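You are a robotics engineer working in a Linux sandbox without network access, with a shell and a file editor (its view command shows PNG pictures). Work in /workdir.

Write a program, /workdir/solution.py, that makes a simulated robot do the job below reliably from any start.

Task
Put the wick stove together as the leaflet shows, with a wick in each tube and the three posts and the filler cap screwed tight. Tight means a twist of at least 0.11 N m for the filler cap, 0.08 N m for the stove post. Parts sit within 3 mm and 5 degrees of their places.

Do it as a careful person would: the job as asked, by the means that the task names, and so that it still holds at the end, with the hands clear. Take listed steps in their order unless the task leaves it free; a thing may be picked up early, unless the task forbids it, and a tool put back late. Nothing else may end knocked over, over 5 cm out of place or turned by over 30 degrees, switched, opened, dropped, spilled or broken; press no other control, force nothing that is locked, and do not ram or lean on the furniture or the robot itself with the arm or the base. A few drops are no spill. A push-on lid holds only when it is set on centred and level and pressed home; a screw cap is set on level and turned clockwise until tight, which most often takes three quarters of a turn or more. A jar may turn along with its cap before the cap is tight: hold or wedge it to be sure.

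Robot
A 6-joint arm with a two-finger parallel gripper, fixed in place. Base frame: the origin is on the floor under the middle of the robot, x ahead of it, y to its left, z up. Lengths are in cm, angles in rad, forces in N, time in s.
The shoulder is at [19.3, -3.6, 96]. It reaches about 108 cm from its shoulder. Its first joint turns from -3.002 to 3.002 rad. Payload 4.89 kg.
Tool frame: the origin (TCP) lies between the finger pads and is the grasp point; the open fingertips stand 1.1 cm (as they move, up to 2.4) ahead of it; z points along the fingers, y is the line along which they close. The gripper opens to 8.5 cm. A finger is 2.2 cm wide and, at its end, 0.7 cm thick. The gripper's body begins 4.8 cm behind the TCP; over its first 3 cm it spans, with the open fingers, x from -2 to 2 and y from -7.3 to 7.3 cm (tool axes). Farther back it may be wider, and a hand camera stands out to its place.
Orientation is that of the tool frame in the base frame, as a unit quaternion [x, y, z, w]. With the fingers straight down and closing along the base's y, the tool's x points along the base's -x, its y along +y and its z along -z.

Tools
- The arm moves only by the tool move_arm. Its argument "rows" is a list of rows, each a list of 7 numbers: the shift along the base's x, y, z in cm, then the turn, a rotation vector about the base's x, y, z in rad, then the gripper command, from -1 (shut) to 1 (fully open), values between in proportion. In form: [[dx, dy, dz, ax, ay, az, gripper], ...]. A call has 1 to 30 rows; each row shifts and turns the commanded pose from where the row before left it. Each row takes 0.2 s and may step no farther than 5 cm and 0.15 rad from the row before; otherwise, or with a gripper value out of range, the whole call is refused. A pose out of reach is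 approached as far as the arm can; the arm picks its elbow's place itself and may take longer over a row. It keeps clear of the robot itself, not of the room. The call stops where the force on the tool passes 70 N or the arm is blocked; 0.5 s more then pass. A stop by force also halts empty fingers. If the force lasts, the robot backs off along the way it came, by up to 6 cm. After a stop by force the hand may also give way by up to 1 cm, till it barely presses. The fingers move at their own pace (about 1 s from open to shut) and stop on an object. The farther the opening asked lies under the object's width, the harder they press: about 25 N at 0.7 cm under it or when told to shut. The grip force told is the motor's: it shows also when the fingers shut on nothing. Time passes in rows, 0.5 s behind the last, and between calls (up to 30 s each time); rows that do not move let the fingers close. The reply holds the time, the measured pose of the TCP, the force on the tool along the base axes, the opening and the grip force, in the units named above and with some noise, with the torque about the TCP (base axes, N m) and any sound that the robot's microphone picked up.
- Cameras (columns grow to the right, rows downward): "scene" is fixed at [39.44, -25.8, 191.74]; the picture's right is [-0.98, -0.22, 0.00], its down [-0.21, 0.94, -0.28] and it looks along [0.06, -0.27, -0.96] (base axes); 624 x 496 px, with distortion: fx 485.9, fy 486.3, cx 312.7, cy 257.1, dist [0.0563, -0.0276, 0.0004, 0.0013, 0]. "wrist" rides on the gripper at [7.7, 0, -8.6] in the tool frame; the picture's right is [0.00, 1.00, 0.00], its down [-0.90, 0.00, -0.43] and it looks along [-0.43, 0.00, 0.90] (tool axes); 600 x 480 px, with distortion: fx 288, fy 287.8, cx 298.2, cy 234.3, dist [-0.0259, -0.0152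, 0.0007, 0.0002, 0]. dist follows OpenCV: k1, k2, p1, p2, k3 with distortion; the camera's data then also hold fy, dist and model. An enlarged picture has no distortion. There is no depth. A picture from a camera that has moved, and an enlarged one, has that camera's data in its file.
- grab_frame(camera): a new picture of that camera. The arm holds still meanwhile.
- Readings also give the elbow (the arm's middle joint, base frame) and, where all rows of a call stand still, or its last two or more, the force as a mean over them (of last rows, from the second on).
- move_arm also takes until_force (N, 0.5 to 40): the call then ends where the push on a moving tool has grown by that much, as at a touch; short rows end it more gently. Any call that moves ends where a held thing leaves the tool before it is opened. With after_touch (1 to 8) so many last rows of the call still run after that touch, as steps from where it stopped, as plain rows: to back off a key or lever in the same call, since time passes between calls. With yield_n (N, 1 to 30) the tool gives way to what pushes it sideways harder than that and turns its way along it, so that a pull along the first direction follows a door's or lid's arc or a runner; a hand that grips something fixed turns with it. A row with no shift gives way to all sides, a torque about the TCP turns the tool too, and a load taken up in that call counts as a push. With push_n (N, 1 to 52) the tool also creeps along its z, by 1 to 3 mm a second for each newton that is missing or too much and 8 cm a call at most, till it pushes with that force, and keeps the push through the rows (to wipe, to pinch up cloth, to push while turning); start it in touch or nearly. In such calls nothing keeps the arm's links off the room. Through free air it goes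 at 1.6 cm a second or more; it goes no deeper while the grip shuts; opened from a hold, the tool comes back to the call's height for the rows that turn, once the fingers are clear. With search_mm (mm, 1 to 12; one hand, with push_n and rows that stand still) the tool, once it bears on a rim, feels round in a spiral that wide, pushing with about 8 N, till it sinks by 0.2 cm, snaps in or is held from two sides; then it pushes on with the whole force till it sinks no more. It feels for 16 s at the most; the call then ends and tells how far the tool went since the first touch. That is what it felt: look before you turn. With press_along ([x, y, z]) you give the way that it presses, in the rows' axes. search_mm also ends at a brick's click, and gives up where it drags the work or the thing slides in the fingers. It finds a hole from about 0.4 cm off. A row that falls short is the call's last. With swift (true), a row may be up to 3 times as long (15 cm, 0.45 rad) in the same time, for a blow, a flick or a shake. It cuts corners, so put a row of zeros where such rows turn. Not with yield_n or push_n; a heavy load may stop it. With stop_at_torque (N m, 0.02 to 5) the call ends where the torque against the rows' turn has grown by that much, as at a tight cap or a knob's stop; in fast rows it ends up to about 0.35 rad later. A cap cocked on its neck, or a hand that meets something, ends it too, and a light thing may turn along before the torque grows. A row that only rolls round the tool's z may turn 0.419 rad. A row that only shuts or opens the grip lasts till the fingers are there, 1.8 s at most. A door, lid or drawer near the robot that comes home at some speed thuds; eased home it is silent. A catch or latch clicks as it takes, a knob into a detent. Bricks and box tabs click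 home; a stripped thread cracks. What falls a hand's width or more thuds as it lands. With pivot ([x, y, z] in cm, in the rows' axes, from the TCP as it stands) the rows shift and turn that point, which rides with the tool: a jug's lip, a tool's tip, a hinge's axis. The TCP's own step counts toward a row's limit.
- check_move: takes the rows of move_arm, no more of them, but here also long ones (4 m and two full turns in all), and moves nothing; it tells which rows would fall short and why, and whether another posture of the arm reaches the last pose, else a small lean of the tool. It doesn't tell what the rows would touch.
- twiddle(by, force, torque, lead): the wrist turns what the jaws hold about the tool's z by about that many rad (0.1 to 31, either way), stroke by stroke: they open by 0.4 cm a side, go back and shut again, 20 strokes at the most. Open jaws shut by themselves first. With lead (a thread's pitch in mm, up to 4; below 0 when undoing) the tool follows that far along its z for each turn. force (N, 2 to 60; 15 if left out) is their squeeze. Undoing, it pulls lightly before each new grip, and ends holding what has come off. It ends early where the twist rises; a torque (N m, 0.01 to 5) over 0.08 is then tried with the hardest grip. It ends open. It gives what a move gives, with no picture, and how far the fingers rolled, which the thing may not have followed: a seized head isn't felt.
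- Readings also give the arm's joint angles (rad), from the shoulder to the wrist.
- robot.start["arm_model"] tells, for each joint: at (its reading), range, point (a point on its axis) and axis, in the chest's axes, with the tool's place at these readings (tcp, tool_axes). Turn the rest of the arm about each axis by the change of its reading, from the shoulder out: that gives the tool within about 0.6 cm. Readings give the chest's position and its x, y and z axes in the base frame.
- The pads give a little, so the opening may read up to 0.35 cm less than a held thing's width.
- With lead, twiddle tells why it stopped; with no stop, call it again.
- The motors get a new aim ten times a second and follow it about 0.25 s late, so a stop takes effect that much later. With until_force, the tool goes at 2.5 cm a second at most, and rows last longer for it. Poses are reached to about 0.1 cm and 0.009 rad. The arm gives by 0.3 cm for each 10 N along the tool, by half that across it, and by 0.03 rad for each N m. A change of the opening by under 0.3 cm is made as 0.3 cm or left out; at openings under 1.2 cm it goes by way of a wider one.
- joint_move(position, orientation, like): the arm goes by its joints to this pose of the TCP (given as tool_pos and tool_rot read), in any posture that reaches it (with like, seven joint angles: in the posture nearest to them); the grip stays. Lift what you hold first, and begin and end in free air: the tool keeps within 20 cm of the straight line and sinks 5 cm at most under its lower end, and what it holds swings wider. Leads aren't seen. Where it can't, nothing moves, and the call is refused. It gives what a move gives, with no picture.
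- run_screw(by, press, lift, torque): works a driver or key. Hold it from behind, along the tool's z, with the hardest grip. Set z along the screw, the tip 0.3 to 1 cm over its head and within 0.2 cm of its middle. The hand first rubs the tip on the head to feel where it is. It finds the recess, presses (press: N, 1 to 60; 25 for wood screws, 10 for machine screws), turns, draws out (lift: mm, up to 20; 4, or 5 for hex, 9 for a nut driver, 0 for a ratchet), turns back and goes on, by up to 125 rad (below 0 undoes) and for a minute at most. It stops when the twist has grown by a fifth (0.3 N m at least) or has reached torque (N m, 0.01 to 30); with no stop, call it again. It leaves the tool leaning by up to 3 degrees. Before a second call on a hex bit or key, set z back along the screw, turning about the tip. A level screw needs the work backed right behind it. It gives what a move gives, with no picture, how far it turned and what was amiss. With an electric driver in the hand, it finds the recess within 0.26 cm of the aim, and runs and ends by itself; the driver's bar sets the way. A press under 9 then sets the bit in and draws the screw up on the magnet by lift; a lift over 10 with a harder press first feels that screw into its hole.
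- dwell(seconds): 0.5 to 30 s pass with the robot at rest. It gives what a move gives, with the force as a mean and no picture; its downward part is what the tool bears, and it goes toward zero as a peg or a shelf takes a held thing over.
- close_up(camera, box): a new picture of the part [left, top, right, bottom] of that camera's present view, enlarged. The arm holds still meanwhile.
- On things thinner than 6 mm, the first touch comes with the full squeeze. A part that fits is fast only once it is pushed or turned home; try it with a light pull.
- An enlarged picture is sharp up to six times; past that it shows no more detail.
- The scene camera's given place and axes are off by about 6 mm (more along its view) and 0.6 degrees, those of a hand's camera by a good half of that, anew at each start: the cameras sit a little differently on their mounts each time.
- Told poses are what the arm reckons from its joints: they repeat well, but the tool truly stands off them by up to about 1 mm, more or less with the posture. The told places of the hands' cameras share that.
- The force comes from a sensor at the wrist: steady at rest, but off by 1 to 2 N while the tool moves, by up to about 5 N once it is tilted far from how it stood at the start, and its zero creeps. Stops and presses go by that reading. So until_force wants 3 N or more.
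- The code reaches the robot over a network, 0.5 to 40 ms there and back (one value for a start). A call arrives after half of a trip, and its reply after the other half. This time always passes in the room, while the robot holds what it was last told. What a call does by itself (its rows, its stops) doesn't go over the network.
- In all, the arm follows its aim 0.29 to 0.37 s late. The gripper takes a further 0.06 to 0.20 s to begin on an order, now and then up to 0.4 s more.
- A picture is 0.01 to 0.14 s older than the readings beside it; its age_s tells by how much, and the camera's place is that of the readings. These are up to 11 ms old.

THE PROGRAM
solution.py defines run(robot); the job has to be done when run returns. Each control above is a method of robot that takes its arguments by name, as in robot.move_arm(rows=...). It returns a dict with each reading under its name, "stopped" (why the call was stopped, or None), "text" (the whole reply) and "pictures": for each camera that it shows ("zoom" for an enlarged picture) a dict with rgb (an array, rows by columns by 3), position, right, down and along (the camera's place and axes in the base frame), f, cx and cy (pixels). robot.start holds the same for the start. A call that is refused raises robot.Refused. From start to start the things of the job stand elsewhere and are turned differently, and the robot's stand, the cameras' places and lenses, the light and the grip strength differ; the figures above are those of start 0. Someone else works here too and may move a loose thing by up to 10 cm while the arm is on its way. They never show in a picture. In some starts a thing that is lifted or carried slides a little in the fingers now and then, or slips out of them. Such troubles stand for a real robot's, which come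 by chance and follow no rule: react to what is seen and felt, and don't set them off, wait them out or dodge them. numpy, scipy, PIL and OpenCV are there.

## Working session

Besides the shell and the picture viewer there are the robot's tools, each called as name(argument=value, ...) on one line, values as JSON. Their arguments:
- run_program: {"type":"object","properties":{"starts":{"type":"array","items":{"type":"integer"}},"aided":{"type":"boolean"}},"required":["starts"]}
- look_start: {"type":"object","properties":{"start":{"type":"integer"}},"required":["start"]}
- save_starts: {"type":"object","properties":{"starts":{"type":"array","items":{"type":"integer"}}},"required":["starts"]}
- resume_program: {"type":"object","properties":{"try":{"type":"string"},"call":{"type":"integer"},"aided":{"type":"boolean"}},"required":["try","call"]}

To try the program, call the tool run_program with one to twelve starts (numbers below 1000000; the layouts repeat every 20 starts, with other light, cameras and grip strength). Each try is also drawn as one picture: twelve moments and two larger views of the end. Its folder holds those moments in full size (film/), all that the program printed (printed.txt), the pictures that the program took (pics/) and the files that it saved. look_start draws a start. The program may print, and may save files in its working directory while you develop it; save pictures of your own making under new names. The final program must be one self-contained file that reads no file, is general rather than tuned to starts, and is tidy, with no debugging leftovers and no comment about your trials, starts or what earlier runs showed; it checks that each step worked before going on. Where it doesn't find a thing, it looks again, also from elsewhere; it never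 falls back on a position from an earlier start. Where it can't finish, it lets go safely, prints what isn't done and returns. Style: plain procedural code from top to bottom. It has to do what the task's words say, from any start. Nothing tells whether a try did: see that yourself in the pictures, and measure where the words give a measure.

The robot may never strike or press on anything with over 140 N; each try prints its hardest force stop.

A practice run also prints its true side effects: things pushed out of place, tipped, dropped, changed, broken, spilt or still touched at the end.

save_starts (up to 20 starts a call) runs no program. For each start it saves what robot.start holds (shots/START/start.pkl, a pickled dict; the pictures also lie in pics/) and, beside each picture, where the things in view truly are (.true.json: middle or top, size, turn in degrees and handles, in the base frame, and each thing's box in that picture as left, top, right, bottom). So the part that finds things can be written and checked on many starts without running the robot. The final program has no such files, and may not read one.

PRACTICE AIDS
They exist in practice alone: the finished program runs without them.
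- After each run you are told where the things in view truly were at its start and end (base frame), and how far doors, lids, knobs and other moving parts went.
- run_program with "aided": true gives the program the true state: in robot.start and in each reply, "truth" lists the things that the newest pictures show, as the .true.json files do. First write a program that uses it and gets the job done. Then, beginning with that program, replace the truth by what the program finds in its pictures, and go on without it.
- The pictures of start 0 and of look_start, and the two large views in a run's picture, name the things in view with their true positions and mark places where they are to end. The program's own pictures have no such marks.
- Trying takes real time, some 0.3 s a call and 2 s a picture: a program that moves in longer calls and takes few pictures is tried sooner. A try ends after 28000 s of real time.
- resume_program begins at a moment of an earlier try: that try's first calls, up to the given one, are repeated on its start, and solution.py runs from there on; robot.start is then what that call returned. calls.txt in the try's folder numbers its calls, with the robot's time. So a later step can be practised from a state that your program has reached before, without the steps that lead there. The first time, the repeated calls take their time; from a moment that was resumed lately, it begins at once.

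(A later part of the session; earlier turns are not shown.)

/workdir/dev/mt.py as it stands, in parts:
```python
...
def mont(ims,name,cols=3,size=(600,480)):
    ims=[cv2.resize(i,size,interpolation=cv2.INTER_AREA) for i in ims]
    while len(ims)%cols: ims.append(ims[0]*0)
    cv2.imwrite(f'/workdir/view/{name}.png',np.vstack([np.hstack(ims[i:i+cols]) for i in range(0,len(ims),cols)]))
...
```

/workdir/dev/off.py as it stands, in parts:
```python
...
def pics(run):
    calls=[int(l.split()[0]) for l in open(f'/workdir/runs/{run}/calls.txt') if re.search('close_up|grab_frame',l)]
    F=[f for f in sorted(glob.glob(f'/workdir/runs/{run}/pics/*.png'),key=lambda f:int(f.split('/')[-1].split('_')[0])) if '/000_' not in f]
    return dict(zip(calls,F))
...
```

```bash
cd /workdir; cat dev/p6_hand.py dev/p7_steps.py
```

```text
# ---------------------------------------------------------------- getting about

HOVER = 7.0


def within_reach(pose, height):
    """The pose at that height, drawn in toward the robot as far as its reach asks."""
    place = np.array([*pose[0][:2], height])
    inward = -ray(bearing(place - BASE_AXIS))
    for pull in range(40):
        if reachable((place + pull * inward, pose[1])):
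            return place + pull * inward, pose[1]
    return place, pose[1]


def travel(goal):
    """Goes up, over whatever stands on the way, and gently down to the goal; slower with a load."""
    height, lifting, crossing = bench.height + 30, 4.5, 4.5
    for piece in riders(arm):
        path = np.linspace(pose_of(piece)[0], chain(goal, piece.pose)[0], 20)
        tops = [bounds(other, 0)[:, 2].max() for other in others(piece)
                if flat_distance(path, pose_of(other)[0]).min() < other.kind.radius + piece.kind.radius + 8]
        corners = carry(invert(arm.pose), bounds(piece, 0))
        hang = -min((corners @ end[1][2]).min() for end in (arm.pose, goal))
        height, lifting, crossing = max(tops + [bench.height + 11]) + 3.5 + hang, 0.7, 2.0
    rise, fall = ([within_reach(end, z) for z in np.arange(height, end[0][2] + 0.5, -4.0)]
                  for end in (arm.pose, goal))
    for leg, pace in ((rise[::-1], {"step": lifting}), (fall[:1] or [goal], {"step": crossing}),
                      (fall[1:] + [goal] if fall else [], {"until_force": 15})):
        if leg and move(*leg, **pace):
            raise Trouble("the arm met something on its way")
    if np.linalg.norm(arm.pose[0] - goal[0]) > 1.0:
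        move(goal)


def hand_points(hand, opening):
    """Points on the fingers, palm, camera and wrist, and the room that each takes up."""
    half, tip = opening / 2, tip_length(opening)
    corners = [(1.1, half + 0.7, tip), (1.1, half + 1.3, tip - 0.7), (1.1, half + 1.3, tip - 2.2),
               (1.6, half + 2.2, tip - 3.8), (2, half + 3.4, -4.8), (2, half + 3.4, -7.8),
               (3, 3, -5.5), (4, 4, -11)]
    points = [(a * x, b * y, z) for x, y, z in corners for a in (-1, 0, 1) for b in (-1, 1)]
    points += [(x, y, z) for x in (-5.6, 6.5, 10.2) for y in (-2, 0, 2) for z in (-8.3, -13)]
    outer, inner, side = wrist_points(hand)
    housings = [outer, inner, inner - 0.5 * SIDE_OFFSET * side, inner - SIDE_OFFSET * side]
    return np.vstack([carry(hand, points), housings]), np.r_[np.zeros(len(points)), [7.0] * len(housings)]


def room_round(hands, opening, piece):
    """For each pose of the hand: how near it comes to the other pieces."""
    points = np.array([hand_points(hand, opening)[0] for hand in hands])
    gaps = points[..., 2] - bench.height + 1.5
    for other in others(piece):
        gaps = np.minimum(gaps, distances(carry(invert(pose_of(other)), points), other.kind.form.solids))
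    gaps = (gaps - hand_points(hands[0], opening)[1]).min(1)
    rims = np.vstack([carry(pose_of(other), other.kind.form.edges[::4, :3]) for other in others(piece)])
    rims = rims[flat_distance(rims[:, None], [hand[0] for hand in hands]).min(1) < 28]
    local = np.array([carry(invert(hand), rims) for hand in hands])
    return np.minimum(gaps, distances(local, hand_solids(opening) + body_solids(opening)).min(1, initial=np.inf))


def crowding(hands, opening, piece, room):
    """For each pose of the hand: a cost for having less than that room, and for being over things."""
    bare = bareness(np.array([hand_points(hand, opening)[0] for hand in hands]))
    return 9 * np.clip(1 - room_round(hands, opening, piece) / room, 0, 1) ** 2 + 8 * (1 - bare).mean(1)


def clear_lift(piece):
    """How far above its seat a piece is clear of all that is on the tank."""
    return bounds(bench.tank, 0)[:, 2].max() - seat_of(piece)[0][2] + 2.0


def reachable_turns(piece, hold, spare):
    """The like positions of its seat at which the hand can set a piece down, with that hold on it."""
    turns, lift = [], clear_lift(piece) * UP
    for angle in np.arange(0, 2 * np.pi - 0.01, piece.kind.period or np.pi / 12):
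        seat = (piece.seat[0], spin(angle) @ piece.seat[1])
        hand = chain(chain(bench.tank.pose, seat), invert(hold))
        if reachable(hand, spare) and reachable(shifted(hand, lift), spare):
            turns.append((seat, hand))
    return turns


# ---------------------------------------------------------------- picking up


def grasps_on(piece):
    """The ways to take a piece that stands, as poses of the hand, each with how awkward it is."""
    its_kind, grip = piece.kind, piece.kind.grip
    height = grip.tips + 0.8 * (its_kind in SLEEVES and piece.on is bench.tank)
    depth = min(its_kind.height - height, 2.7)
    if its_kind is RING:
        ways = [(fin - side * np.pi / 2, side) for fin in FINS for side in (-1, 1)]
    else:
        ways = [(k * np.pi / 12, side) for k in range(24) for side in ((-1, 1) if grip.aside else (0,))]
    for heading, side in ways:
        for lean in np.arange(0, 0.75, 0.1):
            rotation = hand_turn(heading, lean)
            tips = side * grip.aside * rotation[:, 1] + (height + 1.1 * np.sin(lean)) * UP
            tips += depth / 2 * np.tan(lean) * ray(heading)
            yield chain(pose_of(piece), (tips - tip_length(grip.width) * rotation[:, 2], rotation)), lean


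def grasps_on_lying(piece):
    """The same for one on its side: the hand leans over one end, so that it can stand the piece up."""
    pose, radius = pose_of(piece), piece.kind.radius
    for end in (pose[1][:, 2], -pose[1][:, 2]):
        for lean, cost in ((-0.95, 0.1), (0.62, 0.0)):
            rotation = hand_turn(bearing(-lean * end), lean)
            depth = min(1.1, (radius - 0.1 - 1.1 * abs(np.sin(lean))) / np.cos(lean))
            for along in (0.0, 0.4, 0.8):
                point = middle_of(piece, pose) + along * radius * end
                hand = (point + (depth - tip_length(piece.kind.grip.width)) * rotation[:, 2], rotation)
                for roll in (0.0, -0.25, 0.25) if piece.kind is NARROW else (0.0,):
                    yield swung(hand, turn(roll * end), point), cost + 0.12 * along + 2 * abs(roll)


def plan_grasp(piece):
    """Of the grasps that reach both the piece and its seat, the one with most room and least lean."""
    hands, costs, lying = [], [], lies(pose_of(piece))
    for hand, awkward in grasps_on_lying(piece) if lying else grasps_on(piece):
        if reachable(hand) and reachable(shifted(hand, HOVER * UP)):
            blocked = sum(flat_distance(hand[0], other[0]) < 2.5
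                          and np.linalg.norm(turn_between(hand[1], other[1])) < 0.4 for other in piece.blocked)
            hands.append(hand)
            costs.append(4 * awkward + 0.3 * abs(roll_of(hand) - 0.2) ** 2 + 4 * blocked)
    opening = piece.kind.grip.opening
    for index in np.argsort(costs + crowding(hands, opening, piece, 1.5)) if hands else ():
        hand = hands[index]
        if (room_round([shifted(hand, HOVER * UP)], opening, piece)[0] > 0.3
                and (lying or reachable_turns(piece, chain(invert(hand), pose_of(piece)), 1.5))):
            return hand
    if piece.on is None:
        piece.doubts.append(piece.pose[0])
        piece.pose = None
    raise Trouble(f"the {piece.kind.name} is out of reach")


def pad_point(piece):
    """The middle of the patch by which the piece is held."""
    return carry(arm.pose, (tip_length(piece.kind.grip.width) - 0.7) * UP)


def holds(piece):
    """Tells whether the fingers have lost nothing, and stand as far apart as the piece is wide."""
    return not arm.slipped and abs(arm.reply["width"] - piece.kind.grip.width) < 0.45


def check_hold(piece, fresh=False):
    """Measures how the piece sits in the fingers, and tells how far it has slid along its axis.

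    Just after the grip its depth in them is known; later it is likeliest to slide along them.
    While its foot is hidden, only a clear change counts.
    """
    view, axes, pivot = look(bounds(piece, 1.2)), arm.pose[1], pad_point(piece)
    pose, spreads = pose_of(piece), (0.1, 0.03, 0.015) if fresh else (0.025, 0.02, 0.06)
    form, spreads = prepare([view], piece, pose[0]), (*spreads, 0.01, 0.02, 0.02)
    found, quality = refine([view], form, pose, spreads, axes, 6.0, pivot)
    angles = np.arange(-0.4, 0.41, 0.02)[:, None]
    for swings, across in (([np.eye(3)], 0.05), (turn(angles * axes[:, 1]), 0.6), (turn(angles * UP / 2), 0.6)):
        if quality < 0.7 and holds(piece):
            poses = [swung(pose, swing, pivot) for swing in swings]
            shifts = grid(0.1, across * axes[:, 0], 0.1 * axes[:, 1], 1.1 * UP) - 0.7 * UP
            slid = refine([view], form, sweep([view], form, poses, shifts, 0.1), spreads, axes, 6.0, pivot)
            if slid[1] > quality + 0.1:
                found, quality = slid
    if quality < 0.5 or not holds(piece):
        raise Trouble(f"the {piece.kind.name} has slipped in the fingers")
    if outline(view, form, found)[0][:, 2].min() < 1.0 or np.linalg.norm(found[0] - pose[0]) > 0.25:
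        put(piece, found, arm)
    return carry(invert(found), pivot)[2] - carry(invert(pose), pivot)[2]


def way_off(piece):
    """The direction in which the open fingers come clear of a piece."""
    return pose_of(piece)[1][:, 2] if piece.kind in SLEEVES else UP


def back_off(piece):
    set_opening(piece.kind.grip.opening)
    clear = shifted(arm.pose, 4 * way_off(piece))
    move(clear, shifted(clear, (HOVER - 4) * UP), step=2.0)


def reach_round(piece):
    """Brings the open fingers round the piece, wherever it stands by then."""
    stand = piece.on or piece
    for _ in range(6):
        if not is_known(stand):
            search(stand)
        grasp, before = plan_grasp(piece), pose_of(piece)
        arm.grip = 2 * piece.kind.grip.opening / FULL_OPENING - 1
        travel(shifted(grasp, 4 * way_off(piece) + (HOVER - 4) * UP))
        if not sight(stand) or flat_distance(before[0], pose_of(piece)[0]) > 2.0:
            continue
        grasp = chain(pose_of(piece), chain(invert(before), grasp))
        move(shifted(grasp, 4 * way_off(piece)))
        if not move(grasp, step=0.5, until_force=6):
            return settle(grasp)
        piece.blocked.append(grasp)
        back_off(piece)
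    raise Trouble(f"the fingers cannot get round the {piece.kind.name}")


def lift_out(piece):
    """Lifts what the fingers have shut on; sets it down again if it is stuck or slides in them."""
    start, stand, pose = arm.pose, piece.on, pose_of(piece)
    if stand is not bench.tank:
        piece.home = (stand, piece.pose)
    if stand is None and not lies(pose):
        bench.cleared.append((pose[0], piece.kind.radius))
    put(piece, pose, arm)
    piece.pose[0][1] = np.sign(piece.pose[0][1]) * piece.kind.grip.aside
    stuck = move(shifted(start, 4 * UP), step=0.5, until_force=8) and arm.pose[0][2] < start[0][2] + 1.5
    if not stuck and check_hold(piece, fresh=True) < 0.4:
        return True
    move(start, step=0.25, until_force=4)
    put(piece, pose, stand)
    return False


def pick_up(piece):
    for _ in range(5):
        reach_round(piece)
        set_opening(0)
        if not (holds(piece) and lift_out(piece)):
            back_off(piece)
        elif lies(pose_of(piece)):
            stand_up(piece)
        else:
            return
    raise Trouble(f"the {piece.kind.name} could not be picked up")


def put_back(piece):
    """Sets a held piece down where it came from."""
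    stand, pose = piece.home
    hand = chain(chain(pose_of(stand), pose) if stand else pose, invert(piece.pose))
    travel(shifted(hand, HOVER * UP))
    move(shifted(hand, 3.5 * UP))
    move(shifted(hand, -0.3 * UP), step=0.2, until_force=4)
    piece.on, piece.pose = piece.home
    back_off(piece)


def stand_up(piece):
    """Stands a piece that was taken lying on a place that has been cleared; its two ends are alike."""
    if piece.pose[1][2, 2] > 0:
        piece.pose = chain(piece.pose, (piece.kind.height * UP, turn([np.pi, 0, 0])))
    places = [place for place, radius in bench.cleared if radius >= piece.kind.radius]
    poses = [(place, spin(k * np.pi / 12)) for place in places for k in range(24)]
    hands = [chain(pose, invert(piece.pose)) for pose in poses]
    costs = [0.3 * abs(roll_of(hand) - 0.2) ** 2 + 100 * (not reachable(hand)) for hand in hands]
    piece.home = (None, poses[np.argmin(costs + crowding(hands, piece.kind.grip.opening, piece, 2.5))])
    put_back(piece)


def recover(piece):
    """Looks for a piece that has fallen: in its slot, at its seat, and on the bench round about."""
    last, arm.grip = pose_of(piece)[0], 1.0
    for piece.on, piece.pose in (piece.home, (bench.tank, piece.seat)):
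        if piece.on and is_known(piece) and flat_distance(pose_of(piece)[0], last) < 4:
            top = carry(pose_of(piece), piece.kind.height * UP)
            travel(within_reach(viewpoint(top, 22, 0.2), top[2] + 12))
            view = look(bounds(piece, 1.2))
            form = prepare([view], piece, top)
            pose = level_sweep([view], form, [pose_of(piece)], 0.3, 0.06)
            pose, quality = refine([view], form, pose, (0.1, 0.1, 0.2) + (0.03,) * 3)
            if quality > 0.6:
                if piece.kind not in SNUG or abs(pose[0][2] - pose_of(piece)[0][2]) > 0.6:
                    put(piece, pose, piece.on)
                return
    piece.on, piece.pose, piece.lost = None, None, np.array([*last[:2], bench.height])
    search(piece)


# ---------------------------------------------------------------- setting down


def seat_of(piece):
    return chain(bench.tank.pose, piece.seat)


def hand_for(piece, lift=0.0):
    """The pose of the hand that has the piece that far above its seat."""
    return shifted(chain(seat_of(piece), invert(piece.pose)), lift * UP)


def gap_under(piece):
    return (pose_of(piece)[0] - seat_of(piece)[0])[2]


def choose_turn(piece):
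    """Turns the seat to the one of its like positions that suits the hand and its camera best."""
    turns = reachable_turns(piece, piece.pose, 0.8)
    if not turns:
        raise Trouble(f"the seat of the {piece.kind.name} is out of reach")
    seats, hands = zip(*turns)
    foot, solids = carry(piece.seat, hoop(piece.kind.radius, 2.0)[:, :3]), loaded_form(bench.tank, True).solids
    costs = [0.3 * abs(roll_of(hand) - 0.2) ** 2
             + 5 * hidden(foot, carry(invert(bench.tank.pose), carry(hand, arm.mount[0])), solids).mean()
             for hand in hands]
    piece.seat = seats[np.argmin(costs + crowding(hands, piece.kind.grip.width + 0.8, piece, 0.6))]


def track_tank(around=None):
    """Measures the tank by what is fast on it, or else by the rest; tells whether it stands as it stood."""
    tank = bench.tank
    view = look(bounds(tank, 0) if around is None else around)
    for exact, least in ((True, 0.48), (False, 0.4)):
        form = prepare([view], tank, tank.pose[0], exact)
        pose, quality = refine([view], form, tank.pose, (0.1, 0.1, 0.02, 0, 0, 0.005), reach=7.0)
        if len(outline(view, form, pose)[0]) > 40:
            if quality > least and (exact or flat_distance(pose[0], tank.pose[0]) > 0.2):
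                tank.pose = pose
            return quality > least
    return False


def measure_tank():
    """Looks at the whole tank from above, past whatever the hand holds, and finds it anew if need be."""
    tank = bench.tank
    for roll in (0.2, 1.5, -1.2):
        if not is_known(tank):
            search(tank)
        rotation = hand_turn(arm_heading(tank.pose[0]) + roll)
        travel(within_reach((tank.pose[0] - 5.5 * rotation[:, 0], rotation), bench.height + 39))
        if sight(tank):
            return
    raise Trouble("the tank could not be measured")


def line_up(piece, lift):
    """Brings the piece to hang that far above its seat; fails if the tank is not where it was."""
    for _ in range(3):
        move(hand_for(piece, lift), step=1.5)
        check_hold(piece)
        around = carry(seat_of(piece), hoop(piece.kind.radius + 4, 1)[:, :3])
        if not track_tank(around if piece.kind is WICK else None):
            return False
        if np.linalg.norm(hand_for(piece, lift)[0] - arm.pose[0]) < 0.2:
            break
    return True


def bring(piece):
    """Carries the piece over its seat, clear of the stove."""
    for attempt in range(4):
        if attempt or not is_known(bench.tank):
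            measure_tank()
        choose_turn(piece)
        travel(hand_for(piece, clear_lift(piece)))
        if line_up(piece, clear_lift(piece)):
            return
    raise Trouble("the tank could not be measured")


def sink(piece, attempt):
    """Lowers the piece straight down till it bears; later attempts aim along a widening spiral."""
    aside, entry = 0.1 * np.sqrt(max(attempt - 1, 0)) * ray(2.4 * attempt), piece.kind.entry
    move(shifted(hand_for(piece, entry + 0.3), aside), step=0.5)
    for _ in range(2):
        move(shifted(hand_for(piece, -0.3), aside), step=0.1 if entry < 2 else 0.15, until_force=4)
        if gap_under(piece) < 0.2:
            break


def slip_in(piece, attempt):
    """Sets a sleeve inside a rim: dips one edge in, draws that against the rim, and levels it."""
    middle, rotation = seat_of(piece)
    side = ray(bearing(arm.pose[0] - middle) + 0.9 * np.sin(2.0 * attempt))
    back, beyond = (0.3, 0.45) if piece.kind is JACKET else (0.12, 0.3)

    def hand(tilt, out, edge):
        place = middle + out * side + (edge + tilt * piece.kind.radius) * UP
        return chain((place, turn(tilt * np.cross(UP, side)) @ rotation), invert(piece.pose))

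    move(hand(0.08, -back, piece.kind.entry + 0.4), step=0.5)
    move(hand(0.08, -back, 0.2), step=0.1, until_force=4)
    move(hand(0.08, beyond, 0.2), step=0.1, until_force=5)
    move(*[hand(tilt, beyond, 0.2) for tilt in np.linspace(0.07, 0, 8)], until_force=4)
    move(hand(0, beyond / 2, -0.3), step=0.1, until_force=4)
    if gap_under(piece) < 0.2:
        move(hand(0, 0, 0.1), step=0.1)


def lower(piece):
    """Lowers the piece into its seat, or onto the start of its thread."""
    entry = piece.kind.entry
    for attempt in range(9):
        if not line_up(piece, entry + 0.7):
            raise Trouble("the tank has moved")
        (slip_in if piece.kind in SLEEVES else sink)(piece, attempt)
        if piece.kind.gap[0] < gap_under(piece) < piece.kind.gap[1] and track_tank():
            return
        move(shifted(arm.pose, (entry + 0.7 - gap_under(piece)) * UP), step=0.3)
    raise Trouble(f"the {piece.kind.name} does not go into its place")


def let_go(piece):
    """Opens the fingers just enough; one that is inside a sleeve has little room."""
    put(piece, pose_of(piece), bench.tank)
    if piece.kind in SLEEVES:
        set_opening(0.75)
        move(shifted(arm.pose, 0.12 * ray(bearing(arm.pose[0] - pose_of(piece)[0]))))
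    else:
        set_opening(piece.kind.grip.width + 0.8)


def sits_right(piece):
    """Withdraws from a piece that has been let go, and tells whether it is in its seat."""
    tank, seat, snug, left = bench.tank, piece.seat, piece.kind in SNUG, piece.pose
    move(shifted(arm.pose, 4 * UP), step=1.0)
    above = shifted(arm.pose, 4 * UP)
    for rise in (0.0, 5.0):
        piece.pose = seat
        move(shifted(above, rise * UP))
        if not track_tank():
            measure_tank()
            travel(shifted(above, rise * UP))
        view, fits = look(bounds(piece, 1.0)), []
        form = prepare([view], piece, pose_of(piece)[0])
        for start in (seat, (seat[0] + (left[0] - seat[0]) * UP, seat[1]) if snug else left):
            pose, spreads = chain(tank.pose, start), (0.1, 0.1, 0.1, 0.02, 0.02, 0.01)
            if snug:
                pose = refine([view], form, pose, (0, 0, 0.2, 0, 0, 0))[0]
                spreads = (0.02, 0.02, 0, 0.01, 0.01, 0)
            else:
                pose = level_sweep([view], form, [pose], 0.3, 0.06)
            fits.append(refine([view], form, pose, spreads))
        pose, quality = max(fits, key=lambda fit: fit[1])
        put(piece, pose, tank)
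        if quality > 0.55 and np.linalg.norm(piece.pose[0] - seat[0]) < 0.3 and tilt_of(pose) < 0.035:
            if snug:
                piece.pose = seat
            return True
    return False


# ---------------------------------------------------------------- screwing


def stand_round(piece):
    """Stands the open hand upright round a piece that is on its thread."""
    piece.pose = shifted(piece.seat, gap_under(piece) * UP)
    height = piece.kind.thread.tips + tip_length(piece.kind.grip.width)
    upright = (pose_of(piece)[0] + height * UP, hand_turn(heading_of(arm.pose[1])))
    if move(upright, step=0.3, until_force=6):
        raise Trouble(f"the fingers cannot get round the {piece.kind.name}")
    settle(upright)


def twist(piece, angle, torque):
    """Turns a piece along its thread; tells why that stopped early, if it did."""
    lead = float(np.copysign(piece.kind.thread.lead, angle))
    reply = take_reply(arm.robot.twiddle(by=angle, force=20, torque=torque, lead=lead))
    arm.grip = 2 * reply["width"] / FULL_OPENING - 1
    return reply["stopped"] or ""


def screw_tight(piece):
    """Tells whether the twist was reached, and not before the thread had taken."""
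    stand_round(piece)
    for stretch in range(4):
        stop = twist(piece, 20.0, piece.kind.thread.torque)
        if stop:
            return "torque asked for" in stop and (stretch > 0 or arm.reply["fingers rolled"] > np.pi)
    return False


def unscrew(piece):
    """Takes a piece off its thread again, and puts it back where it came from."""
    reach_round(piece)
    stand_round(piece)
    if any("come off" in twist(piece, -4.0, 0.3) for _ in range(10)):
        set_opening(0)
        drop = piece.kind.thread.tips + tip_length(piece.kind.grip.width)
        put(piece, (arm.pose[0] - drop * UP, pose_of(piece)[1]), bench.tank)
        if holds(piece) and lift_out(piece):
            return put_back(piece)
    back_off(piece)
    raise Trouble(f"the {piece.kind.name} does not come off its thread")


# ---------------------------------------------------------------- the job


def lay_out():
    """Makes the pieces, and gives those to be fitted in the leaflet's order."""
    bench.tank = add_piece(TANK)
    cap, spreader, jacket, ring, plate, middle, narrow, wick_block, post_block = (
        add_piece(k) for k in (CAP, SPREADER, JACKET, RING, PLATE, MIDDLE, NARROW, WICK_BLOCK, POST_BLOCK))
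    wicks = [add_piece(WICK, wick_block, (slot, np.eye(3))) for slot in WICK_SLOTS]
    posts = [add_piece(POST, post_block, (slot, np.eye(3))) for slot in POST_SLOTS]
    floor = (BOSS_TOP + PLATE_FLOOR) * UP
    steps = [(cap, NECK + WASHER_TOP * UP),
             (plate, BOSS_TOP * UP),
             *[(wick, tube + TANK_TOP * UP) for wick, tube in zip(wicks, TUBES)],
             (narrow, floor),
             (spreader, floor + (NARROW.height - SPREADER.entry) * UP),
             (middle, floor),
             (jacket, floor),
             *[(post, stud + WASHER_TOP * UP) for post, stud in zip(posts, STUDS)],
             (ring, (WASHER_TOP + SHOULDER) * UP)]
    for piece, place in steps:
        piece.seat = (place, spin(bearing(TUBES[0])) if piece is plate else np.eye(3))
    return [piece for piece, _ in steps]


def wake(robot):
    arm.robot, arm.optics = robot, make_view(robot.start["pictures"]["wrist"])
    take_reply(robot.start)
    arm.mount = chain(invert(arm.pose), arm.optics.told)


def install(piece):
    """Fetches a piece and fits it, over again if it doesn't end up right."""
    for attempt in range(12):
        try:
            if piece.on is arm and holds(piece):
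                put_back(piece)
            elif piece.on is arm:
                recover(piece)
                if piece.on is bench.tank and not piece.kind.thread and sits_right(piece):
                    return
            if attempt:
                measure_tank()
            if piece.on is bench.tank and piece.kind.thread:
                unscrew(piece)
            pick_up(piece)
            bring(piece)
            lower(piece)
            let_go(piece)
            tight = not piece.kind.thread or screw_tight(piece)
            if sits_right(piece) and tight:
                return
            raise Trouble(f"the {piece.kind.name} does not sit right")
        except Trouble as trouble:
            reason = trouble
    raise reason


def withdraw():
    """Sets down what the hand still holds, and lifts it clear of the work."""
    for piece in riders(arm):
        if holds(piece):
            put_back(piece)
    move(shifted(arm.pose, 4 * UP), within_reach(arm.pose, max(bench.height + 42, arm.pose[0][2] + 4)))


def run(robot):
    left = lay_out()
    wake(robot)
    try:
        survey(robot)
        while left:
            install(left[0])
            left.pop(0)
    except (Trouble, robot.Refused) as trouble:
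        print(f"Stopped: {trouble}. Not fitted: {', '.join(piece.kind.name for piece in left)}.")
    try:
        withdraw()
    except (Trouble, robot.Refused) as trouble:
        print(f"The hand is not clear: {trouble}.")
```

```bash
cd /workdir; ls runs/075_start95/pics | sed -n '1,400p' | tail -90 | tr '\n' ' '; ls runs/075_start95; cat dev/off.py dev/mt.py dev/dbg.py dev/e0.py dev/build.sh
```

```text
445_zoom.json 445_zoom.png 453_zoom.json 453_zoom.png 458_zoom.json 458_zoom.png 459_zoom.json 459_zoom.png 463_zoom.json 463_zoom.png 469_zoom.json 469_zoom.png 475_zoom.json 475_zoom.png 476_zoom.json 476_zoom.png 478_zoom.json 478_zoom.png 479_zoom.json 479_zoom.png 486_zoom.json 486_zoom.png 491_zoom.json 491_zoom.png 492_zoom.json 492_zoom.png 496_zoom.json 496_zoom.png 504_zoom.json 504_zoom.png 510_zoom.json 510_zoom.png 511_zoom.json 511_zoom.png 513_zoom.json 513_zoom.png 514_zoom.json 514_zoom.png 518_zoom.json 518_zoom.png 526_zoom.json 526_zoom.png 527_zoom.json 527_zoom.png 531_zoom.json 531_zoom.png 539_zoom.json 539_zoom.png 544_zoom.json 544_zoom.png 545_zoom.json 545_zoom.png 547_zoom.json 547_zoom.png 548_zoom.json 548_zoom.png 550_zoom.json 550_zoom.png 551_zoom.json 551_zoom.png 557_zoom.json 557_zoom.png 558_zoom.json 558_zoom.png 565_zoom.json 565_zoom.png 566_zoom.json 566_zoom.png 572_zoom.json 572_zoom.png 573_zoom.json 573_zoom.png 579_zoom.json 579_zoom.png 580_zoom.json 580_zoom.png 586_zoom.json 586_zoom.png 587_zoom.json 587_zoom.png 593_zoom.json 593_zoom.png 594_zoom.json 594_zoom.png 600_zoom.json 600_zoom.png 601_zoom.json 601_zoom.png 607_zoom.json 607_zoom.png calls.txt
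film
film.png
pics
printed.txt
solution.py
"""offline helpers: exec after building the parts"""
import numpy as np
import json,glob,pickle,re,sys,os
def build(extra=''):
    G={}
    src=''.join(open(f'/workdir/dev/{n}.py').read() for n in 'p1_arm p2_vision p3_parts p4_find p5_look p6_hand p7_steps'.split())
    exec(src+extra,G); return G
def state(G,run,tag,done=None):
    from types import SimpleNamespace as NS
    G['bench'].pieces[:]=[]; steps=G['lay_out'](); B=G['bench']; arm=G['arm']
    idx=[[k for k,p in enumerate(B.pieces) if p is s][0] for s in steps]; K={p.kind.name:p.kind for p in B.pieces}
    S=pickle.load(open(f'/workdir/runs/{run}/state_{tag}.pkl','rb'))
    B.overviews=pickle.load(open(f'/workdir/runs/{run}/over.pkl','rb')); vars(B).update(S['bench']); vars(arm).update(S['arm'])
    B.pieces[:]=[NS(**{'blocked':[],'facing':(np.eye(3),np.pi),'doubts':[],'home':None,**p,'lost':None,'kind':K[p['kind']]}) for p in S['P']]
    for p in B.pieces: p.on=None if p.on is None else arm if p.on=='arm' else B.pieces[p.on]
    B.tank=B.pieces[0]
    for i in idx[:done or 0]: p=B.pieces[i]; p.on,p.pose=B.tank,p.seat
    return S['n']
def view(G,f,width=8.5):
    import cv2,numpy as np
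    P=json.load(open(f[:-4]+'.json')); P['rgb']=cv2.imread(f)[...,::-1]; arm=G['arm']
    class R:
        def grab_frame(s,**k): return {'pictures':{'wrist':P}}
        def close_up(s,**k): return {'pictures':{'zoom':P}}
    arm.robot=R(); arm.reply['width']=width
    return G['look'](None if 'wrist' in f else np.array([[50.,-50,75]]))
def pics(run):
    calls=[int(l.split()[0]) for l in open(f'/workdir/runs/{run}/calls.txt') if re.search('close_up|grab_frame',l)]
    F=[f for f in sorted(glob.glob(f'/workdir/runs/{run}/pics/*.png'),key=lambda f:int(f.split('/')[-1].split('_')[0])) if '/000_' not in f]
    return dict(zip(calls,F))
def overlay(G,v,form,pose,label=''):
    import cv2,numpy as np
    im=(v.rgb[...,::-1]*1.25).clip(0,255).astype(np.uint8).copy(); P,_=G['outline'](v,form,pose)
    if len(P):
        for u in G['project'](v,G['carry'](pose,P)): cv2.circle(im,tuple(int(x) for x in np.round(u*16)),14,(255,0,255),-1,cv2.LINE_AA,4)
    cv2.putText(im,label,(5,20),0,.65,(0,255,255),2); return im
import cv2,numpy as np,sys
def mont(ims,name,cols=3,size=(600,480)):
    ims=[cv2.resize(i,size,interpolation=cv2.INTER_AREA) for i in ims]
    while len(ims)%cols: ims.append(ims[0]*0)
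    cv2.imwrite(f'/workdir/view/{name}.png',np.vstack([np.hstack(ims[i:i+cols]) for i in range(0,len(ims),cols)]))
if __name__=='__main__':
    mont([cv2.imread(f) for f in sys.argv[3:]],sys.argv[1],int(sys.argv[2]))


# ======== development harness
import pickle,os,time,sys,traceback
np.set_printoptions(suppress=True,precision=3,linewidth=200)
D=SimpleNamespace(n=0,log=open('log.txt','w'),k=0,pics=True,t0=time.time(),last=None)
def note(*a):
    print(f'[{D.n}]',*a,file=D.log,flush=True)
class Proxy:
    def __init__(s,r): s.r=r; s.start=r.start; s.Refused=r.Refused
    def __getattr__(s,name):
        def f(**k):
            D.n+=1; r=getattr(s.r,name)(**k)
            if r.get('truth'): D.truth=r['truth']
            if name not in('grab_frame','close_up'):
                kk={a:b for a,b in k.items() if a!='rows'}
                if kk or r['stopped'] or 'heard' in r['text'] or 'sound' in r['text']:
                    t=r['text']; extra=[l for l in t.split('\n') if not l.startswith(('clock','tool_','ft_','wrist_','width','finger_','joint','elbow','chest'))]
                    note(' ',name,kk,len(k.get('rows',[])),'z %.2f'%r['tool_pos'][2],'F',r['ft_force'],'T',r['wrist_torque'],'w',r['width'],' '.join(extra)[:400])
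            return r
        return f
def overlay(v,form,pose,label):
    im=(v.rgb[...,::-1]*1.25).clip(0,255).astype(np.uint8).copy()
    P,_=outline(v,form,pose)
    if len(P):
        for u in project(v,carry(pose,P)): cv2.circle(im,tuple(int(x) for x in np.round(u*16)),14,(255,0,255),-1,cv2.LINE_AA,4)
    cv2.putText(im,label,(5,20),0,.65,(0,255,255),2); return im
_prepare=prepare
def prepare(views,piece,place,exact=False):
    D.last=piece; return _prepare(views,piece,place,exact)
_refine=refine
def refine(views,form,pose,spreads,axes=np.eye(3),reach=5.0,pivot=None):
    p,q=_refine(views,form,pose,spreads,axes,reach,pivot); who=sys._getframe(1).f_code.co_name; D.k+=1
    name=D.last.kind.name if D.last else ''
    note(f'  fit#{D.k} {who} {name} q={q:.2f} n={sum(len(outline(v,form,p)[0]) for v in views)}',p[0],'d',axes.T@(p[0]-pose[0]),axes.T@turn_between(pose[1],p[1]),'tilt %.3f'%tilt_of(p))
    if D.pics:
        os.makedirs('fits',exist_ok=True); cv2.imwrite(f'fits/{D.k:03d}.jpg',overlay(views[0],form,p,f'{D.k} [{D.n}] {who} {name} {q:.2f}'))
    return p,q
KINDS={k.name:k for k in (TANK,CAP,PLATE,WICK,NARROW,SPREADER,MIDDLE,JACKET,POST,RING,WICK_BLOCK,POST_BLOCK)}
def save_state(tag,extra=None):
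    idx=lambda o:None if o is None else 'arm' if o is arm else [i for i,p in enumerate(bench.pieces) if p is o][0]
    P=[{**vars(p),'kind':p.kind.name,'on':idx(p.on),'home':None} for p in bench.pieces]
    if not os.path.exists('over.pkl'): pickle.dump([SimpleNamespace(**{k:(np.zeros((480,600,1),bool) if k=='rgb' else x) for k,x in vars(v).items() if k in('rgb','pose','told','focal','centre','dist','bare')}) for v in bench.overviews],open('over.pkl','wb'))
    o=arm.optics; o=SimpleNamespace(rgb=np.zeros((480,600,1),bool),focal=o.focal,centre=o.centre,dist=o.dist,pose=o.pose)
    pickle.dump(dict(P=P,n=D.n,bench={k:v for k,v in vars(bench).items() if k not in('pieces','overviews','tank')},arm={**{k:v for k,v in vars(arm).items() if k not in('robot','optics','reply')},'optics':o,'reply':{k:v for k,v in arm.reply.items() if k!='pictures'}},extra=extra),open(f'state_{tag}.pkl','wb'))
    note('STATE',tag,'call',D.n,'t %.0f'%arm.reply['clock'],'real %.0f'%(time.time()-D.t0))
def load_state(robot,run_,tag):
    S=pickle.load(open(f'/workdir/runs/{run_}/state_{tag}.pkl','rb'))
    bench.overviews=pickle.load(open(f'/workdir/runs/{run_}/over.pkl','rb')); vars(bench).update(S['bench']); vars(arm).update(S['arm']); arm.robot=robot
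    bench.pieces[:]=[SimpleNamespace(**{'blocked':[],'facing':(np.eye(3),np.pi),'doubts':[],'home':None,**p,'lost':None,'kind':KINDS[p['kind']]}) for p in S['P']]
    for p in bench.pieces: p.on=None if p.on is None else arm if p.on=='arm' else bench.pieces[p.on]
    bench.tank=bench.pieces[0]; D.n=S['n']
    return S['extra']
def truth(name):
    look(); take_reply(arm.robot.dwell(seconds=.5))
    return [(t['centre'],t['foot_top_z'],t['tilt'],t['yaw']) for t in getattr(D,'truth',[]) if name in t['name']]

class Abort(Exception): pass
def of_kind(k): return [p for p in bench.pieces if p.kind is k]
_Trouble=Trouble
def _tinit(s,*a):
    Exception.__init__(s,*a); note('TROUBLE',*a); print(f'[{D.n}]',*a)
Trouble.__init__=_tinit
_install=install
def install(piece):
    i=[k for k,p in enumerate(bench.pieces) if p is piece][0]; save_state(f's{i}')
    note('STEP',i,piece.kind.name); _install(piece)
def wrapnote(name,f):
    g=globals()[name]
    def h(*a,**k):
        r=g(*a,**k); note(name.upper(),*f(r,*a)); return r
    globals()[name]=h
for nm in('sink','slip_in'): wrapnote(nm,lambda r,p,a:(p.kind.name,'attempt',a,'gap %.2f'%gap_under(p),'off',(pose_of(p)[0]-seat_of(p)[0])[:2]))
wrapnote('sits_right',lambda r,p:(p.kind.name,r,p.pose[0]-p.seat[0]))
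wrapnote('screw_tight',lambda r,p,*a:(p.kind.name,r))
wrapnote('plan_grasp',lambda r,p:(p.kind.name,r[0],'lean %.2f roll %.2f'%(np.arccos(min(1,-r[1][2,2])),roll_of(r))))
wrapnote('identify',lambda r,p,*a:(p.kind.name,r and (p.pose[0],round(tilt_of(p.pose),1))))
_run=run
def run(robot):
    robot=Proxy(robot)
    try: _run(robot)
    except Abort as e: print('ABORT',e); look(); robot.grab_frame(camera='scene')
    finally: note('END t %.0f'%arm.reply['clock'],'real %.0f'%(time.time()-D.t0))
def resume(robot,run_,tag):
    """goes on from the step saved as tag"""
    robot=Proxy(robot); steps=lay_out(); idx=[[k for k,p in enumerate(bench.pieces) if p is s][0] for s in steps]
    load_state(robot,run_,tag); first=idx.index(int(tag[1:]))
    for i,s in zip(idx,steps): bench.pieces[i].seat=s.seat
    P0=pickle.load(open(f'/workdir/runs/{run_}/state_s1.pkl','rb'))['P']
    for i in idx[:first]:
        if P0[i]['pose'] is not None: bench.pieces[i].home=(None if P0[i]['on'] is None else bench.pieces[P0[i]['on']],P0[i]['pose'])
    return [bench.pieces[i] for i in idx[first:]]
def resume_at(robot,run_,done):
    """state of a survey-only run, with the first `done` steps taken as fitted"""
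    robot=Proxy(robot); steps=lay_out(); idx=[[k for k,p in enumerate(bench.pieces) if p is s][0] for s in steps]
    load_state(robot,run_,'survey')
    for i,s in zip(idx,steps): bench.pieces[i].seat=s.seat
    for i in idx[:done]: p=bench.pieces[i]; p.on,p.pose=bench.tank,p.seat
    take_reply(robot.start) if 'tool_pos' in robot.start else take_reply(robot.dwell(seconds=.5))
    arm.grip=float(np.clip(2*arm.reply['width']/FULL_OPENING-1,-1,1))
    return [bench.pieces[i] for i in idx[done:]]
#!/bin/bash
cd /workdir/dev; cat p1_arm.py p2_vision.py p3_parts.py p4_find.py p5_look.py p6_hand.py p7_steps.py > ../solution.py
[ -n "$1" ] && cat dbg.py "$@" >> ../solution.py
python3 -m pyflakes ../solution.py 2>/dev/null | head; python3 -m py_compile ../solution.py && wc -l ../solution.py
```

```bash
cd /workdir; cat dev/p1_arm.py dev/p3_parts.py
```

```text
"""Assembles the wick stove in the order of its leaflet.

Lengths are in cm, angles in rad. A pose is a pair (position, rotation matrix).
"""
from types import SimpleNamespace

import cv2
import numpy as np
from scipy.spatial.transform import Rotation

# ---------------------------------------------------------------- poses

UP = np.array([0.0, 0.0, 1.0])
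ORIGIN = (np.zeros(3), np.eye(3))
FINGERS_DOWN = np.diag([-1.0, 1.0, -1.0])


def turn(vector):
    return Rotation.from_rotvec(vector).as_matrix()


def turn_between(start, end):
    return Rotation.from_matrix(end @ start.T).as_rotvec()


def spin(angle):
    return turn(angle * UP)


def ray(angle):
    return np.array([np.cos(angle), np.sin(angle), 0.0])


def wrap(angle, period=2 * np.pi):
    return (angle + period / 2) % period - period / 2


def bearing(vector):
    return np.arctan2(vector[1], vector[0])


def flat_distance(a, b):
    return np.linalg.norm((np.asarray(a) - np.asarray(b))[..., :2], axis=-1)


def chain(a, b):
    return a[0] + a[1] @ b[0], a[1] @ b[1]


def invert(pose):
    return -pose[1].T @ pose[0], pose[1].T


def carry(pose, points):
    return pose[0] + np.asarray(points) @ pose[1].T


def shifted(pose, shift):
    return pose[0] + shift, pose[1]


def tilt_of(pose):
    return np.arccos(np.clip(pose[1][2, 2], -1, 1))


def lies(pose):
    return tilt_of(pose) > 1.0


def swung(pose, rotation, pivot):
    return pivot + rotation @ (pose[0] - pivot), rotation @ pose[1]


def hand_turn(heading, lean=0.0):
    """Fingers down, camera facing along heading; lean swings the fingers that way."""
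    return spin(heading) @ FINGERS_DOWN @ turn([0.0, -lean, 0.0])


def heading_of(rotation):
    return bearing(rotation[:, 1]) - np.pi / 2


# ---------------------------------------------------------------- the arm

FULL_OPENING = 8.5
BASE_AXIS = np.array([6.0, 0.0, 96.0])
SIDE_OFFSET = 13.4
ARM_LENGTH = 81.7
WRIST_LINK, HAND_LENGTH = 10.0, 24.2
ROLL_RANGE = 2.9

# Mount: the hand camera's told pose on the tool; lens: its true pose, seen from the told one.
# Bias: what brings the tool's readings in line with the camera's.
arm = SimpleNamespace(robot=None, reply=None, pose=None, on=None, grip=1.0, slipped=False,
                      mount=None, lens=ORIGIN, bias=ORIGIN, optics=None)


class Trouble(Exception):
    """A step did not work out."""


def tip_length(opening):
    """How far the fingertips stand ahead of the TCP."""
    return 5.7 * np.sqrt(1 - (opening / 11.4 - 0.103) ** 2) - 3.27


def arm_heading(position):
    """The hand's heading at which the last joint is in the middle of its range."""
    out = position - BASE_AXIS
    return bearing(out) - np.arcsin(SIDE_OFFSET / max(np.hypot(*out[:2]), 20.0))


def roll_of(pose):
    return wrap(heading_of(pose[1]) - arm_heading(pose[0]))


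def wrist_points(pose):
    """Where the two outer wrist joints lie for this pose of the TCP."""
    outer = pose[0] - HAND_LENGTH * pose[1][:, 2]
    side = ray(arm_heading(outer) + np.pi / 2)
    link = np.cross(pose[1][:, 2], side)
    inner = outer - WRIST_LINK * link / np.linalg.norm(link)
    return outer, inner, side


def reachable(pose, spare=1.0):
    _, inner, side = wrist_points(pose)
    stretch = np.linalg.norm(inner - SIDE_OFFSET * side - BASE_AXIS)
    return 25 < stretch < ARM_LENGTH - spare and abs(roll_of(pose)) < ROLL_RANGE


def read_pose(reply):
    return np.array(reply["tool_pos"], float), Rotation.from_quat(reply["tool_rot"]).as_matrix()


def take_reply(reply):
    position, rotation = read_pose(reply)
    arm.reply, arm.pose = reply, (position + arm.bias[0], arm.bias[1] @ rotation)
    return reply


def send(rows, **options):
    """Runs the rows; tells why they were stopped, if they were."""
    rows = [[float(x) for x in row] for row in rows]
    for first in range(0, len(rows), 30):
        if take_reply(arm.robot.move_arm(rows=rows[first:first + 30], **options))["stopped"]:
            break
    if "left the tool" in (arm.reply["stopped"] or "") and riders(arm):
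        arm.slipped = True
        raise Trouble(f"the {riders(arm)[0].kind.name} has slipped out of the fingers")
    return arm.reply["stopped"]


def rows_through(poses, step):
    """Rows from the present pose through the given ones, turning the way the wrist can."""
    rows, last = [], arm.pose
    for goal in poses:
        first = last
        headings = [arm_heading(p[0]) + roll_of(p) for p in (first, goal)]
        leans = [spin(-h) @ p[1] for h, p in zip(headings, (first, goal))]
        swing = turn_between(*leans)
        angle = np.hypot(headings[1] - headings[0], np.linalg.norm(swing))
        count = int(max(np.linalg.norm(goal[0] - first[0]) / step, angle / 0.14)) + 1
        for part in np.arange(1, count + 1) / count:
            pose = (first[0] + part * (goal[0] - first[0]),
                    spin(headings[0] + part * (headings[1] - headings[0]))
                    @ turn(part * swing) @ leans[0])
            rows.append([*(pose[0] - last[0]), *turn_between(last[1], pose[1]), arm.grip])
            last = pose
    return rows


def move(*poses, step=4.5, **options):
    return send(rows_through(poses, step), **options)


def settle(pose):
    """Trims away what is left between the hand and a pose that it has just gone to."""
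    for _ in range(3):
        if (np.linalg.norm(pose[0] - arm.pose[0]) < 0.06
                and np.linalg.norm(turn_between(arm.pose[1], pose[1])) < 0.007):
            break
        move(pose)


def set_opening(opening):
    arm.grip, arm.slipped = float(np.clip(2 * opening / FULL_OPENING - 1, -1, 1)), False
    send([[0, 0, 0, 0, 0, 0, arm.grip]])


# ---------------------------------------------------------------- the parts
# Each part has its origin in the middle of its underside.

TUBES = [3.7 * ray(np.pi / 8 + k * np.pi / 4) for k in range(8)]
STUDS = [8.21 * ray(np.pi / 3 + k * 2 * np.pi / 3) for k in range(3)]
NECK = np.array([8.0, 0.0, 0.0])
TANK_TOP, WASHER_TOP, NECK_TOP, BOSS_TOP, TUBE_TOP = 6.0, 6.3, 7.4, 8.0, 9.2
PLATE_HOLES = [3.7 * ray(k * np.pi / 4) for k in range(8)]
PLATE_FLOOR = 0.4
FINS = [k * 2 * np.pi / 3 for k in range(3)]
SHOULDER = 13.5
BLOCK_FLOOR = 0.5


def tank_shape():
    solids = [barrel(9.9, 0, 5.7), barrel(2.39, 6, BOSS_TOP), barrel(1.05, 6, NECK_TOP, 0.76, NECK)]
    edges = [hoop(2.39, 7.96), hoop(1.6, WASHER_TOP, NECK),
             hoop(1.05, NECK_TOP, NECK), hoop(0.76, NECK_TOP, NECK)]
    for at in TUBES:
        solids.append(barrel(0.565, 6, TUBE_TOP, 0.395, at))
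        edges += [hoop(0.565, TUBE_TOP, at), hoop(0.395, TUBE_TOP, at)]
    for at in STUDS:
        solids.append(barrel(0.27, 6, 7.3, at=at))
        edges.append(hoop(0.9, WASHER_TOP, at))
    return shape(solids, edges)


def plate_shape():
    solids = [barrel(6.05, 0, 0.9, 5.85), barrel(6.05, 0, 0.4), barrel(4.92, 0, 0.8, 4.75),
              barrel(2.62, 0, 0.8), barrel(2.4, 0, 1.1), barrel(1.17, 0, 2.72)]
    circles = [(6.05, 0), (6.05, 0.9), (5.85, 0.9), (5.85, 0.4), (4.92, 0.8), (4.92, 0.4), (4.75, 0.8),
               (4.75, 0.4), (2.62, 0.4), (2.62, 0.8), (2.4, 1.1), (1.17, 2.72)]
    return shape(solids, [hoop(*c) for c in circles] + [hoop(0.63, 0.4, at) for at in PLATE_HOLES])


def ring_shape():
    solids = [barrel(9.72, 0, 0.35, 6.61)]
    edges = [hoop(radius, z) for radius in (9.72, 6.61) for z in (0, 0.35)]
    for angle in FINS:
        solids.append(brick((4.65, -0.38, 0.35), (9.65, 0.38, 2.35), angle))
        corners = np.array([[4.65, -0.38, 2.35], [9.65, -0.38, 2.35], [9.65, 0.38, 2.35], [4.65, 0.38, 2.35]])
        corners = corners @ spin(angle).T
        edges += [line(corners[k - 1], corners[k], (4, 24)[k % 2]) for k in range(4)]
        edges.append(hoop(0.39, 0.35, 8.21 * ray(angle + np.pi / 3)))
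    return shape(solids, edges)


def sleeve_shape(radius, bore, height):
    wall = barrel(radius, 0, height, bore)
    return shape([wall], [hoop(radius, height), hoop(bore, height), hoop(radius, 0), hoop(bore, 0)], [wall])


def cap_shape():
    body = barrel(1.475, 0, 1.52)
    return shape([body], [hoop(1.475, 0), hoop(1.475, 1.52)], [barrel(1.475, 0.2, 1.3)])


def spreader_shape():
    return shape([barrel(3.2, 0.8, 1.1), barrel(0.85, 1.1, 2.85)],
                 [hoop(3.2, 0.8), hoop(3.2, 1.1), hoop(0.9, 1.4), hoop(0.85, 2.85)], [barrel(0.9, 1.5, 2.7)])


def wick_shape():
    body = barrel(0.374, 0.3, 5.3)
    return shape([body, barrel(0.24, 0, 5.6)], [hoop(0.24, 0), hoop(0.374, 0.3), hoop(0.24, 5.6)], [body])


def post_shape():
    body, pin = barrel(0.735, 0, SHOULDER), barrel(0.3, SHOULDER, 14.3)
    return shape([body, pin], [hoop(0.735, 0), hoop(0.735, SHOULDER), hoop(0.3, SHOULDER), hoop(0.12, 14.8)],
                 [body, pin])


def block_shape(length, width, height, slots, bore):
    corners = np.array([[1, 1, 0], [-1, 1, 0], [-1, -1, 0], [1, -1, 0]]) * (length / 2, width / 2, 0)
    edges = [line(corners[k - 1] + z * UP, corners[k] + z * UP, 30) for k in range(4) for z in (0, height)]
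    return shape([brick(corners[2], corners[0] + height * UP)], edges + [hoop(bore, height, at) for at in slots])


def kind(name, form, radius, height, period=0.0, marks=(), grip=None, entry=0.0, gap=(-1, 0.22), thread=None):
    """Period: the turn after which the part looks the same (0 for a round one).

    Marks: what tells it from afar, as (colour or "edge", height, inner radius, outer radius, weight).
    Entry: how far above its seat it first meets the stove. Gap: the heights above it at which it is let go.
    """
    return SimpleNamespace(name=name, form=form, radius=radius, height=height, period=period,
                           marks=marks, grip=grip, entry=entry, gap=gap, thread=thread)


def pinch(tips, width, opening, aside=0.0):
    """Fingertips at that height, round something that wide, that far off the part's axis."""
    return SimpleNamespace(tips=tips, width=width, opening=opening, aside=aside)


def screw(lead, torque, tips):
    """A thread of that lead in mm, to be turned to that torque in N m with the fingertips at that height."""
    return SimpleNamespace(lead=lead, torque=torque, tips=tips)


WICK_SLOTS = [np.array([x, y, BLOCK_FLOOR]) for x in (-5.4, -1.8, 1.8, 5.4) for y in (-1.9, 1.9)]
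POST_SLOTS = [np.array([x, 0.0, BLOCK_FLOOR]) for x in (-5.0, 0.0, 5.0)]

TANK = kind("tank", tank_shape(), 10.2, TUBE_TOP, 2 * np.pi,
            [("green", 5.8, 6.5, 9.5, 1), ("green", 5.8, 12.5, 14, -0.7)])
CAP = kind("filler cap", cap_shape(), 1.5, 1.55, 0,
           [("red", 1.2, 0, 1.3, 1), ("red", 1.2, 2.4, 4, -1.5), ("yellow", 1.2, 2.4, 4, -1.5)],
           pinch(0.45, 2.96, 4.6), entry=1.1, gap=(0.25, 0.8), thread=screw(3.0, 0.18, 0.45))
PLATE = kind("burner plate", plate_shape(), 6.05, 2.8, np.pi / 4,
             [("edge", 0.6, 5.9, 6.2, 0.7), ("dark", 0.6, 0, 5.6, 0.6), ("dark", 0.6, 7.2, 8.2, -0.5),
              ("green", 0.6, 0, 5.6, -1)],
             pinch(1.35, 2.35, 4.2), entry=1.2)
WICK = kind("wick", wick_shape(), 0.37, 5.6, grip=pinch(4.2, 0.75, 2.0), entry=3.2, gap=(-1, 0.9))
NARROW = kind("narrow chimney", sleeve_shape(2.86, 2.69, 7.0), 2.86, 7.0, 0,
              [("edge", 7, 2.6, 2.95, 0.8), ("dark", 7, 0, 2.5, 0.6), ("dark", 3.5, 5, 6.5, -0.6),
               ("green", 7, 0, 2.5, -1)],
              pinch(4.4, 5.7, 7.6), entry=0.75)
SPREADER = kind("flame spreader", spreader_shape(), 3.2, 3.0, 0,
                [("yellow", 1.1, 0, 3.0, 1), ("yellow", 1.1, 4.2, 6, -1.5)],
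                pinch(1.6, 1.8, 3.6), entry=0.8)
MIDDLE = kind("middle chimney", sleeve_shape(4.66, 4.48, 8.8), 4.66, 8.8, 0,
              [("edge", 8.8, 4.35, 4.8, 1.1), ("dark", 8.8, 0, 4, 0.3), ("green", 8.8, 0, 4, -1)],
              pinch(6.8, 0.25, 2.0, 4.5), entry=0.5)
JACKET = kind("green jacket", sleeve_shape(5.755, 5.59, 10.6), 5.76, 10.6, 0,
              [("edge", 10.6, 5.45, 5.9, 0.8), ("green", 10.6, 4.6, 5.7, 0.7), ("green", 5, 10, 12, -0.7)],
              pinch(8.25, 0.25, 2.0, 5.6), entry=0.5)
POST = kind("post", post_shape(), 0.74, 14.8,
            grip=pinch(10.8, 1.47, 3.0), entry=1.2, gap=(0.1, 0.9), thread=screw(1.0, 0.125, 12.2))
RING = kind("pan ring", ring_shape(), 9.72, 2.4, 2 * np.pi / 3,
            [("dark", 0.3, 7, 9.3, 1), ("dark", 0.3, 0, 4.2, -0.5), ("dark", 0.3, 10.8, 12, -0.5)],
            pinch(0.35, 5.0, 6.8, 7.15), entry=1.3)
WICK_BLOCK = kind("wick block", block_shape(14.6, 7.6, 2.55, WICK_SLOTS, 0.45), 8.2, 6.1, np.pi,
                  [("wood", 2.6, 0, 3.4, 0.5), ("wood", 2.6, 3.4, 7, 1.0), ("wood", 2.6, 9.5, 11.5, -2)])
POST_BLOCK = kind("post block", block_shape(14.0, 5.0, 2.8, POST_SLOTS, 0.87), 7.4, 15.3, np.pi,
                  [("wood", 2.8, 0, 2.4, 0.6), ("wood", 2.8, 3.5, 6.8, 1.5), ("wood", 2.8, 9, 11, -3)])

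SNUG = (CAP, WICK, POST)
SLEEVES = (MIDDLE, JACKET)
SHADE = 5.0  # up to this height it is too dark inside a sleeve to see edges
```

```bash
cd /workdir; cat > dev/t25.py <<'E'
import sys; sys.path.insert(0,'/workdir/dev')
from off import *; from mt import mont; import cv2
run=sys.argv[1]; P=pics(run); ims=[]
for c in map(int,sys.argv[3:]):
    im=cv2.imread(P[c]); im=cv2.resize(im,(600,480)); cv2.putText(im,str(c),(5,25),0,.9,(0,255,255),2); ims.append(im)
mont(ims,'a',int(sys.argv[2]),(500,400))
E
python3 - <<'E'
import sys; sys.path.insert(0,'/workdir/dev')
from off import *
P=pics('075_start95'); print([c for c in P if c>440], max(P))
E
python3 dev/t25.py 075_start95 4 483 484 488 496 501 502 504 505 507 508 514 515; tail -5 runs/075_start95/calls.txt
```

```text
[445, 450, 451, 455, 463, 468, 469, 471, 472, 476, 483, 484, 488, 496, 501, 502, 504, 505, 507, 508, 514, 515, 521, 522, 528, 529, 535, 536, 542, 543, 549, 550, 556, 557, 563, 564, 578, 581, 591, 600, 612, 623, 633, 636, 645, 654, 666, 675, 683, 686, 696, 708, 718, 729, 737, 740, 752, 764, 773, 782, 790, 793, 802, 811, 821, 830, 841, 844, 856, 866, 878, 890, 900, 903, 912, 921, 930, 939, 947, 950, 960, 972, 981, 990, 998, 1001, 1013, 1024, 1035, 1044, 1052, 1055, 1064, 1073, 1082, 1094, 1102, 1105, 1117, 1127, 1136, 1146] 1146
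1149 1853.7 s move_arm
1150 1855.4 s move_arm
1151 1856.8 s move_arm
1152 1858.4 s move_arm
1153 1860.0 s move_arm
```

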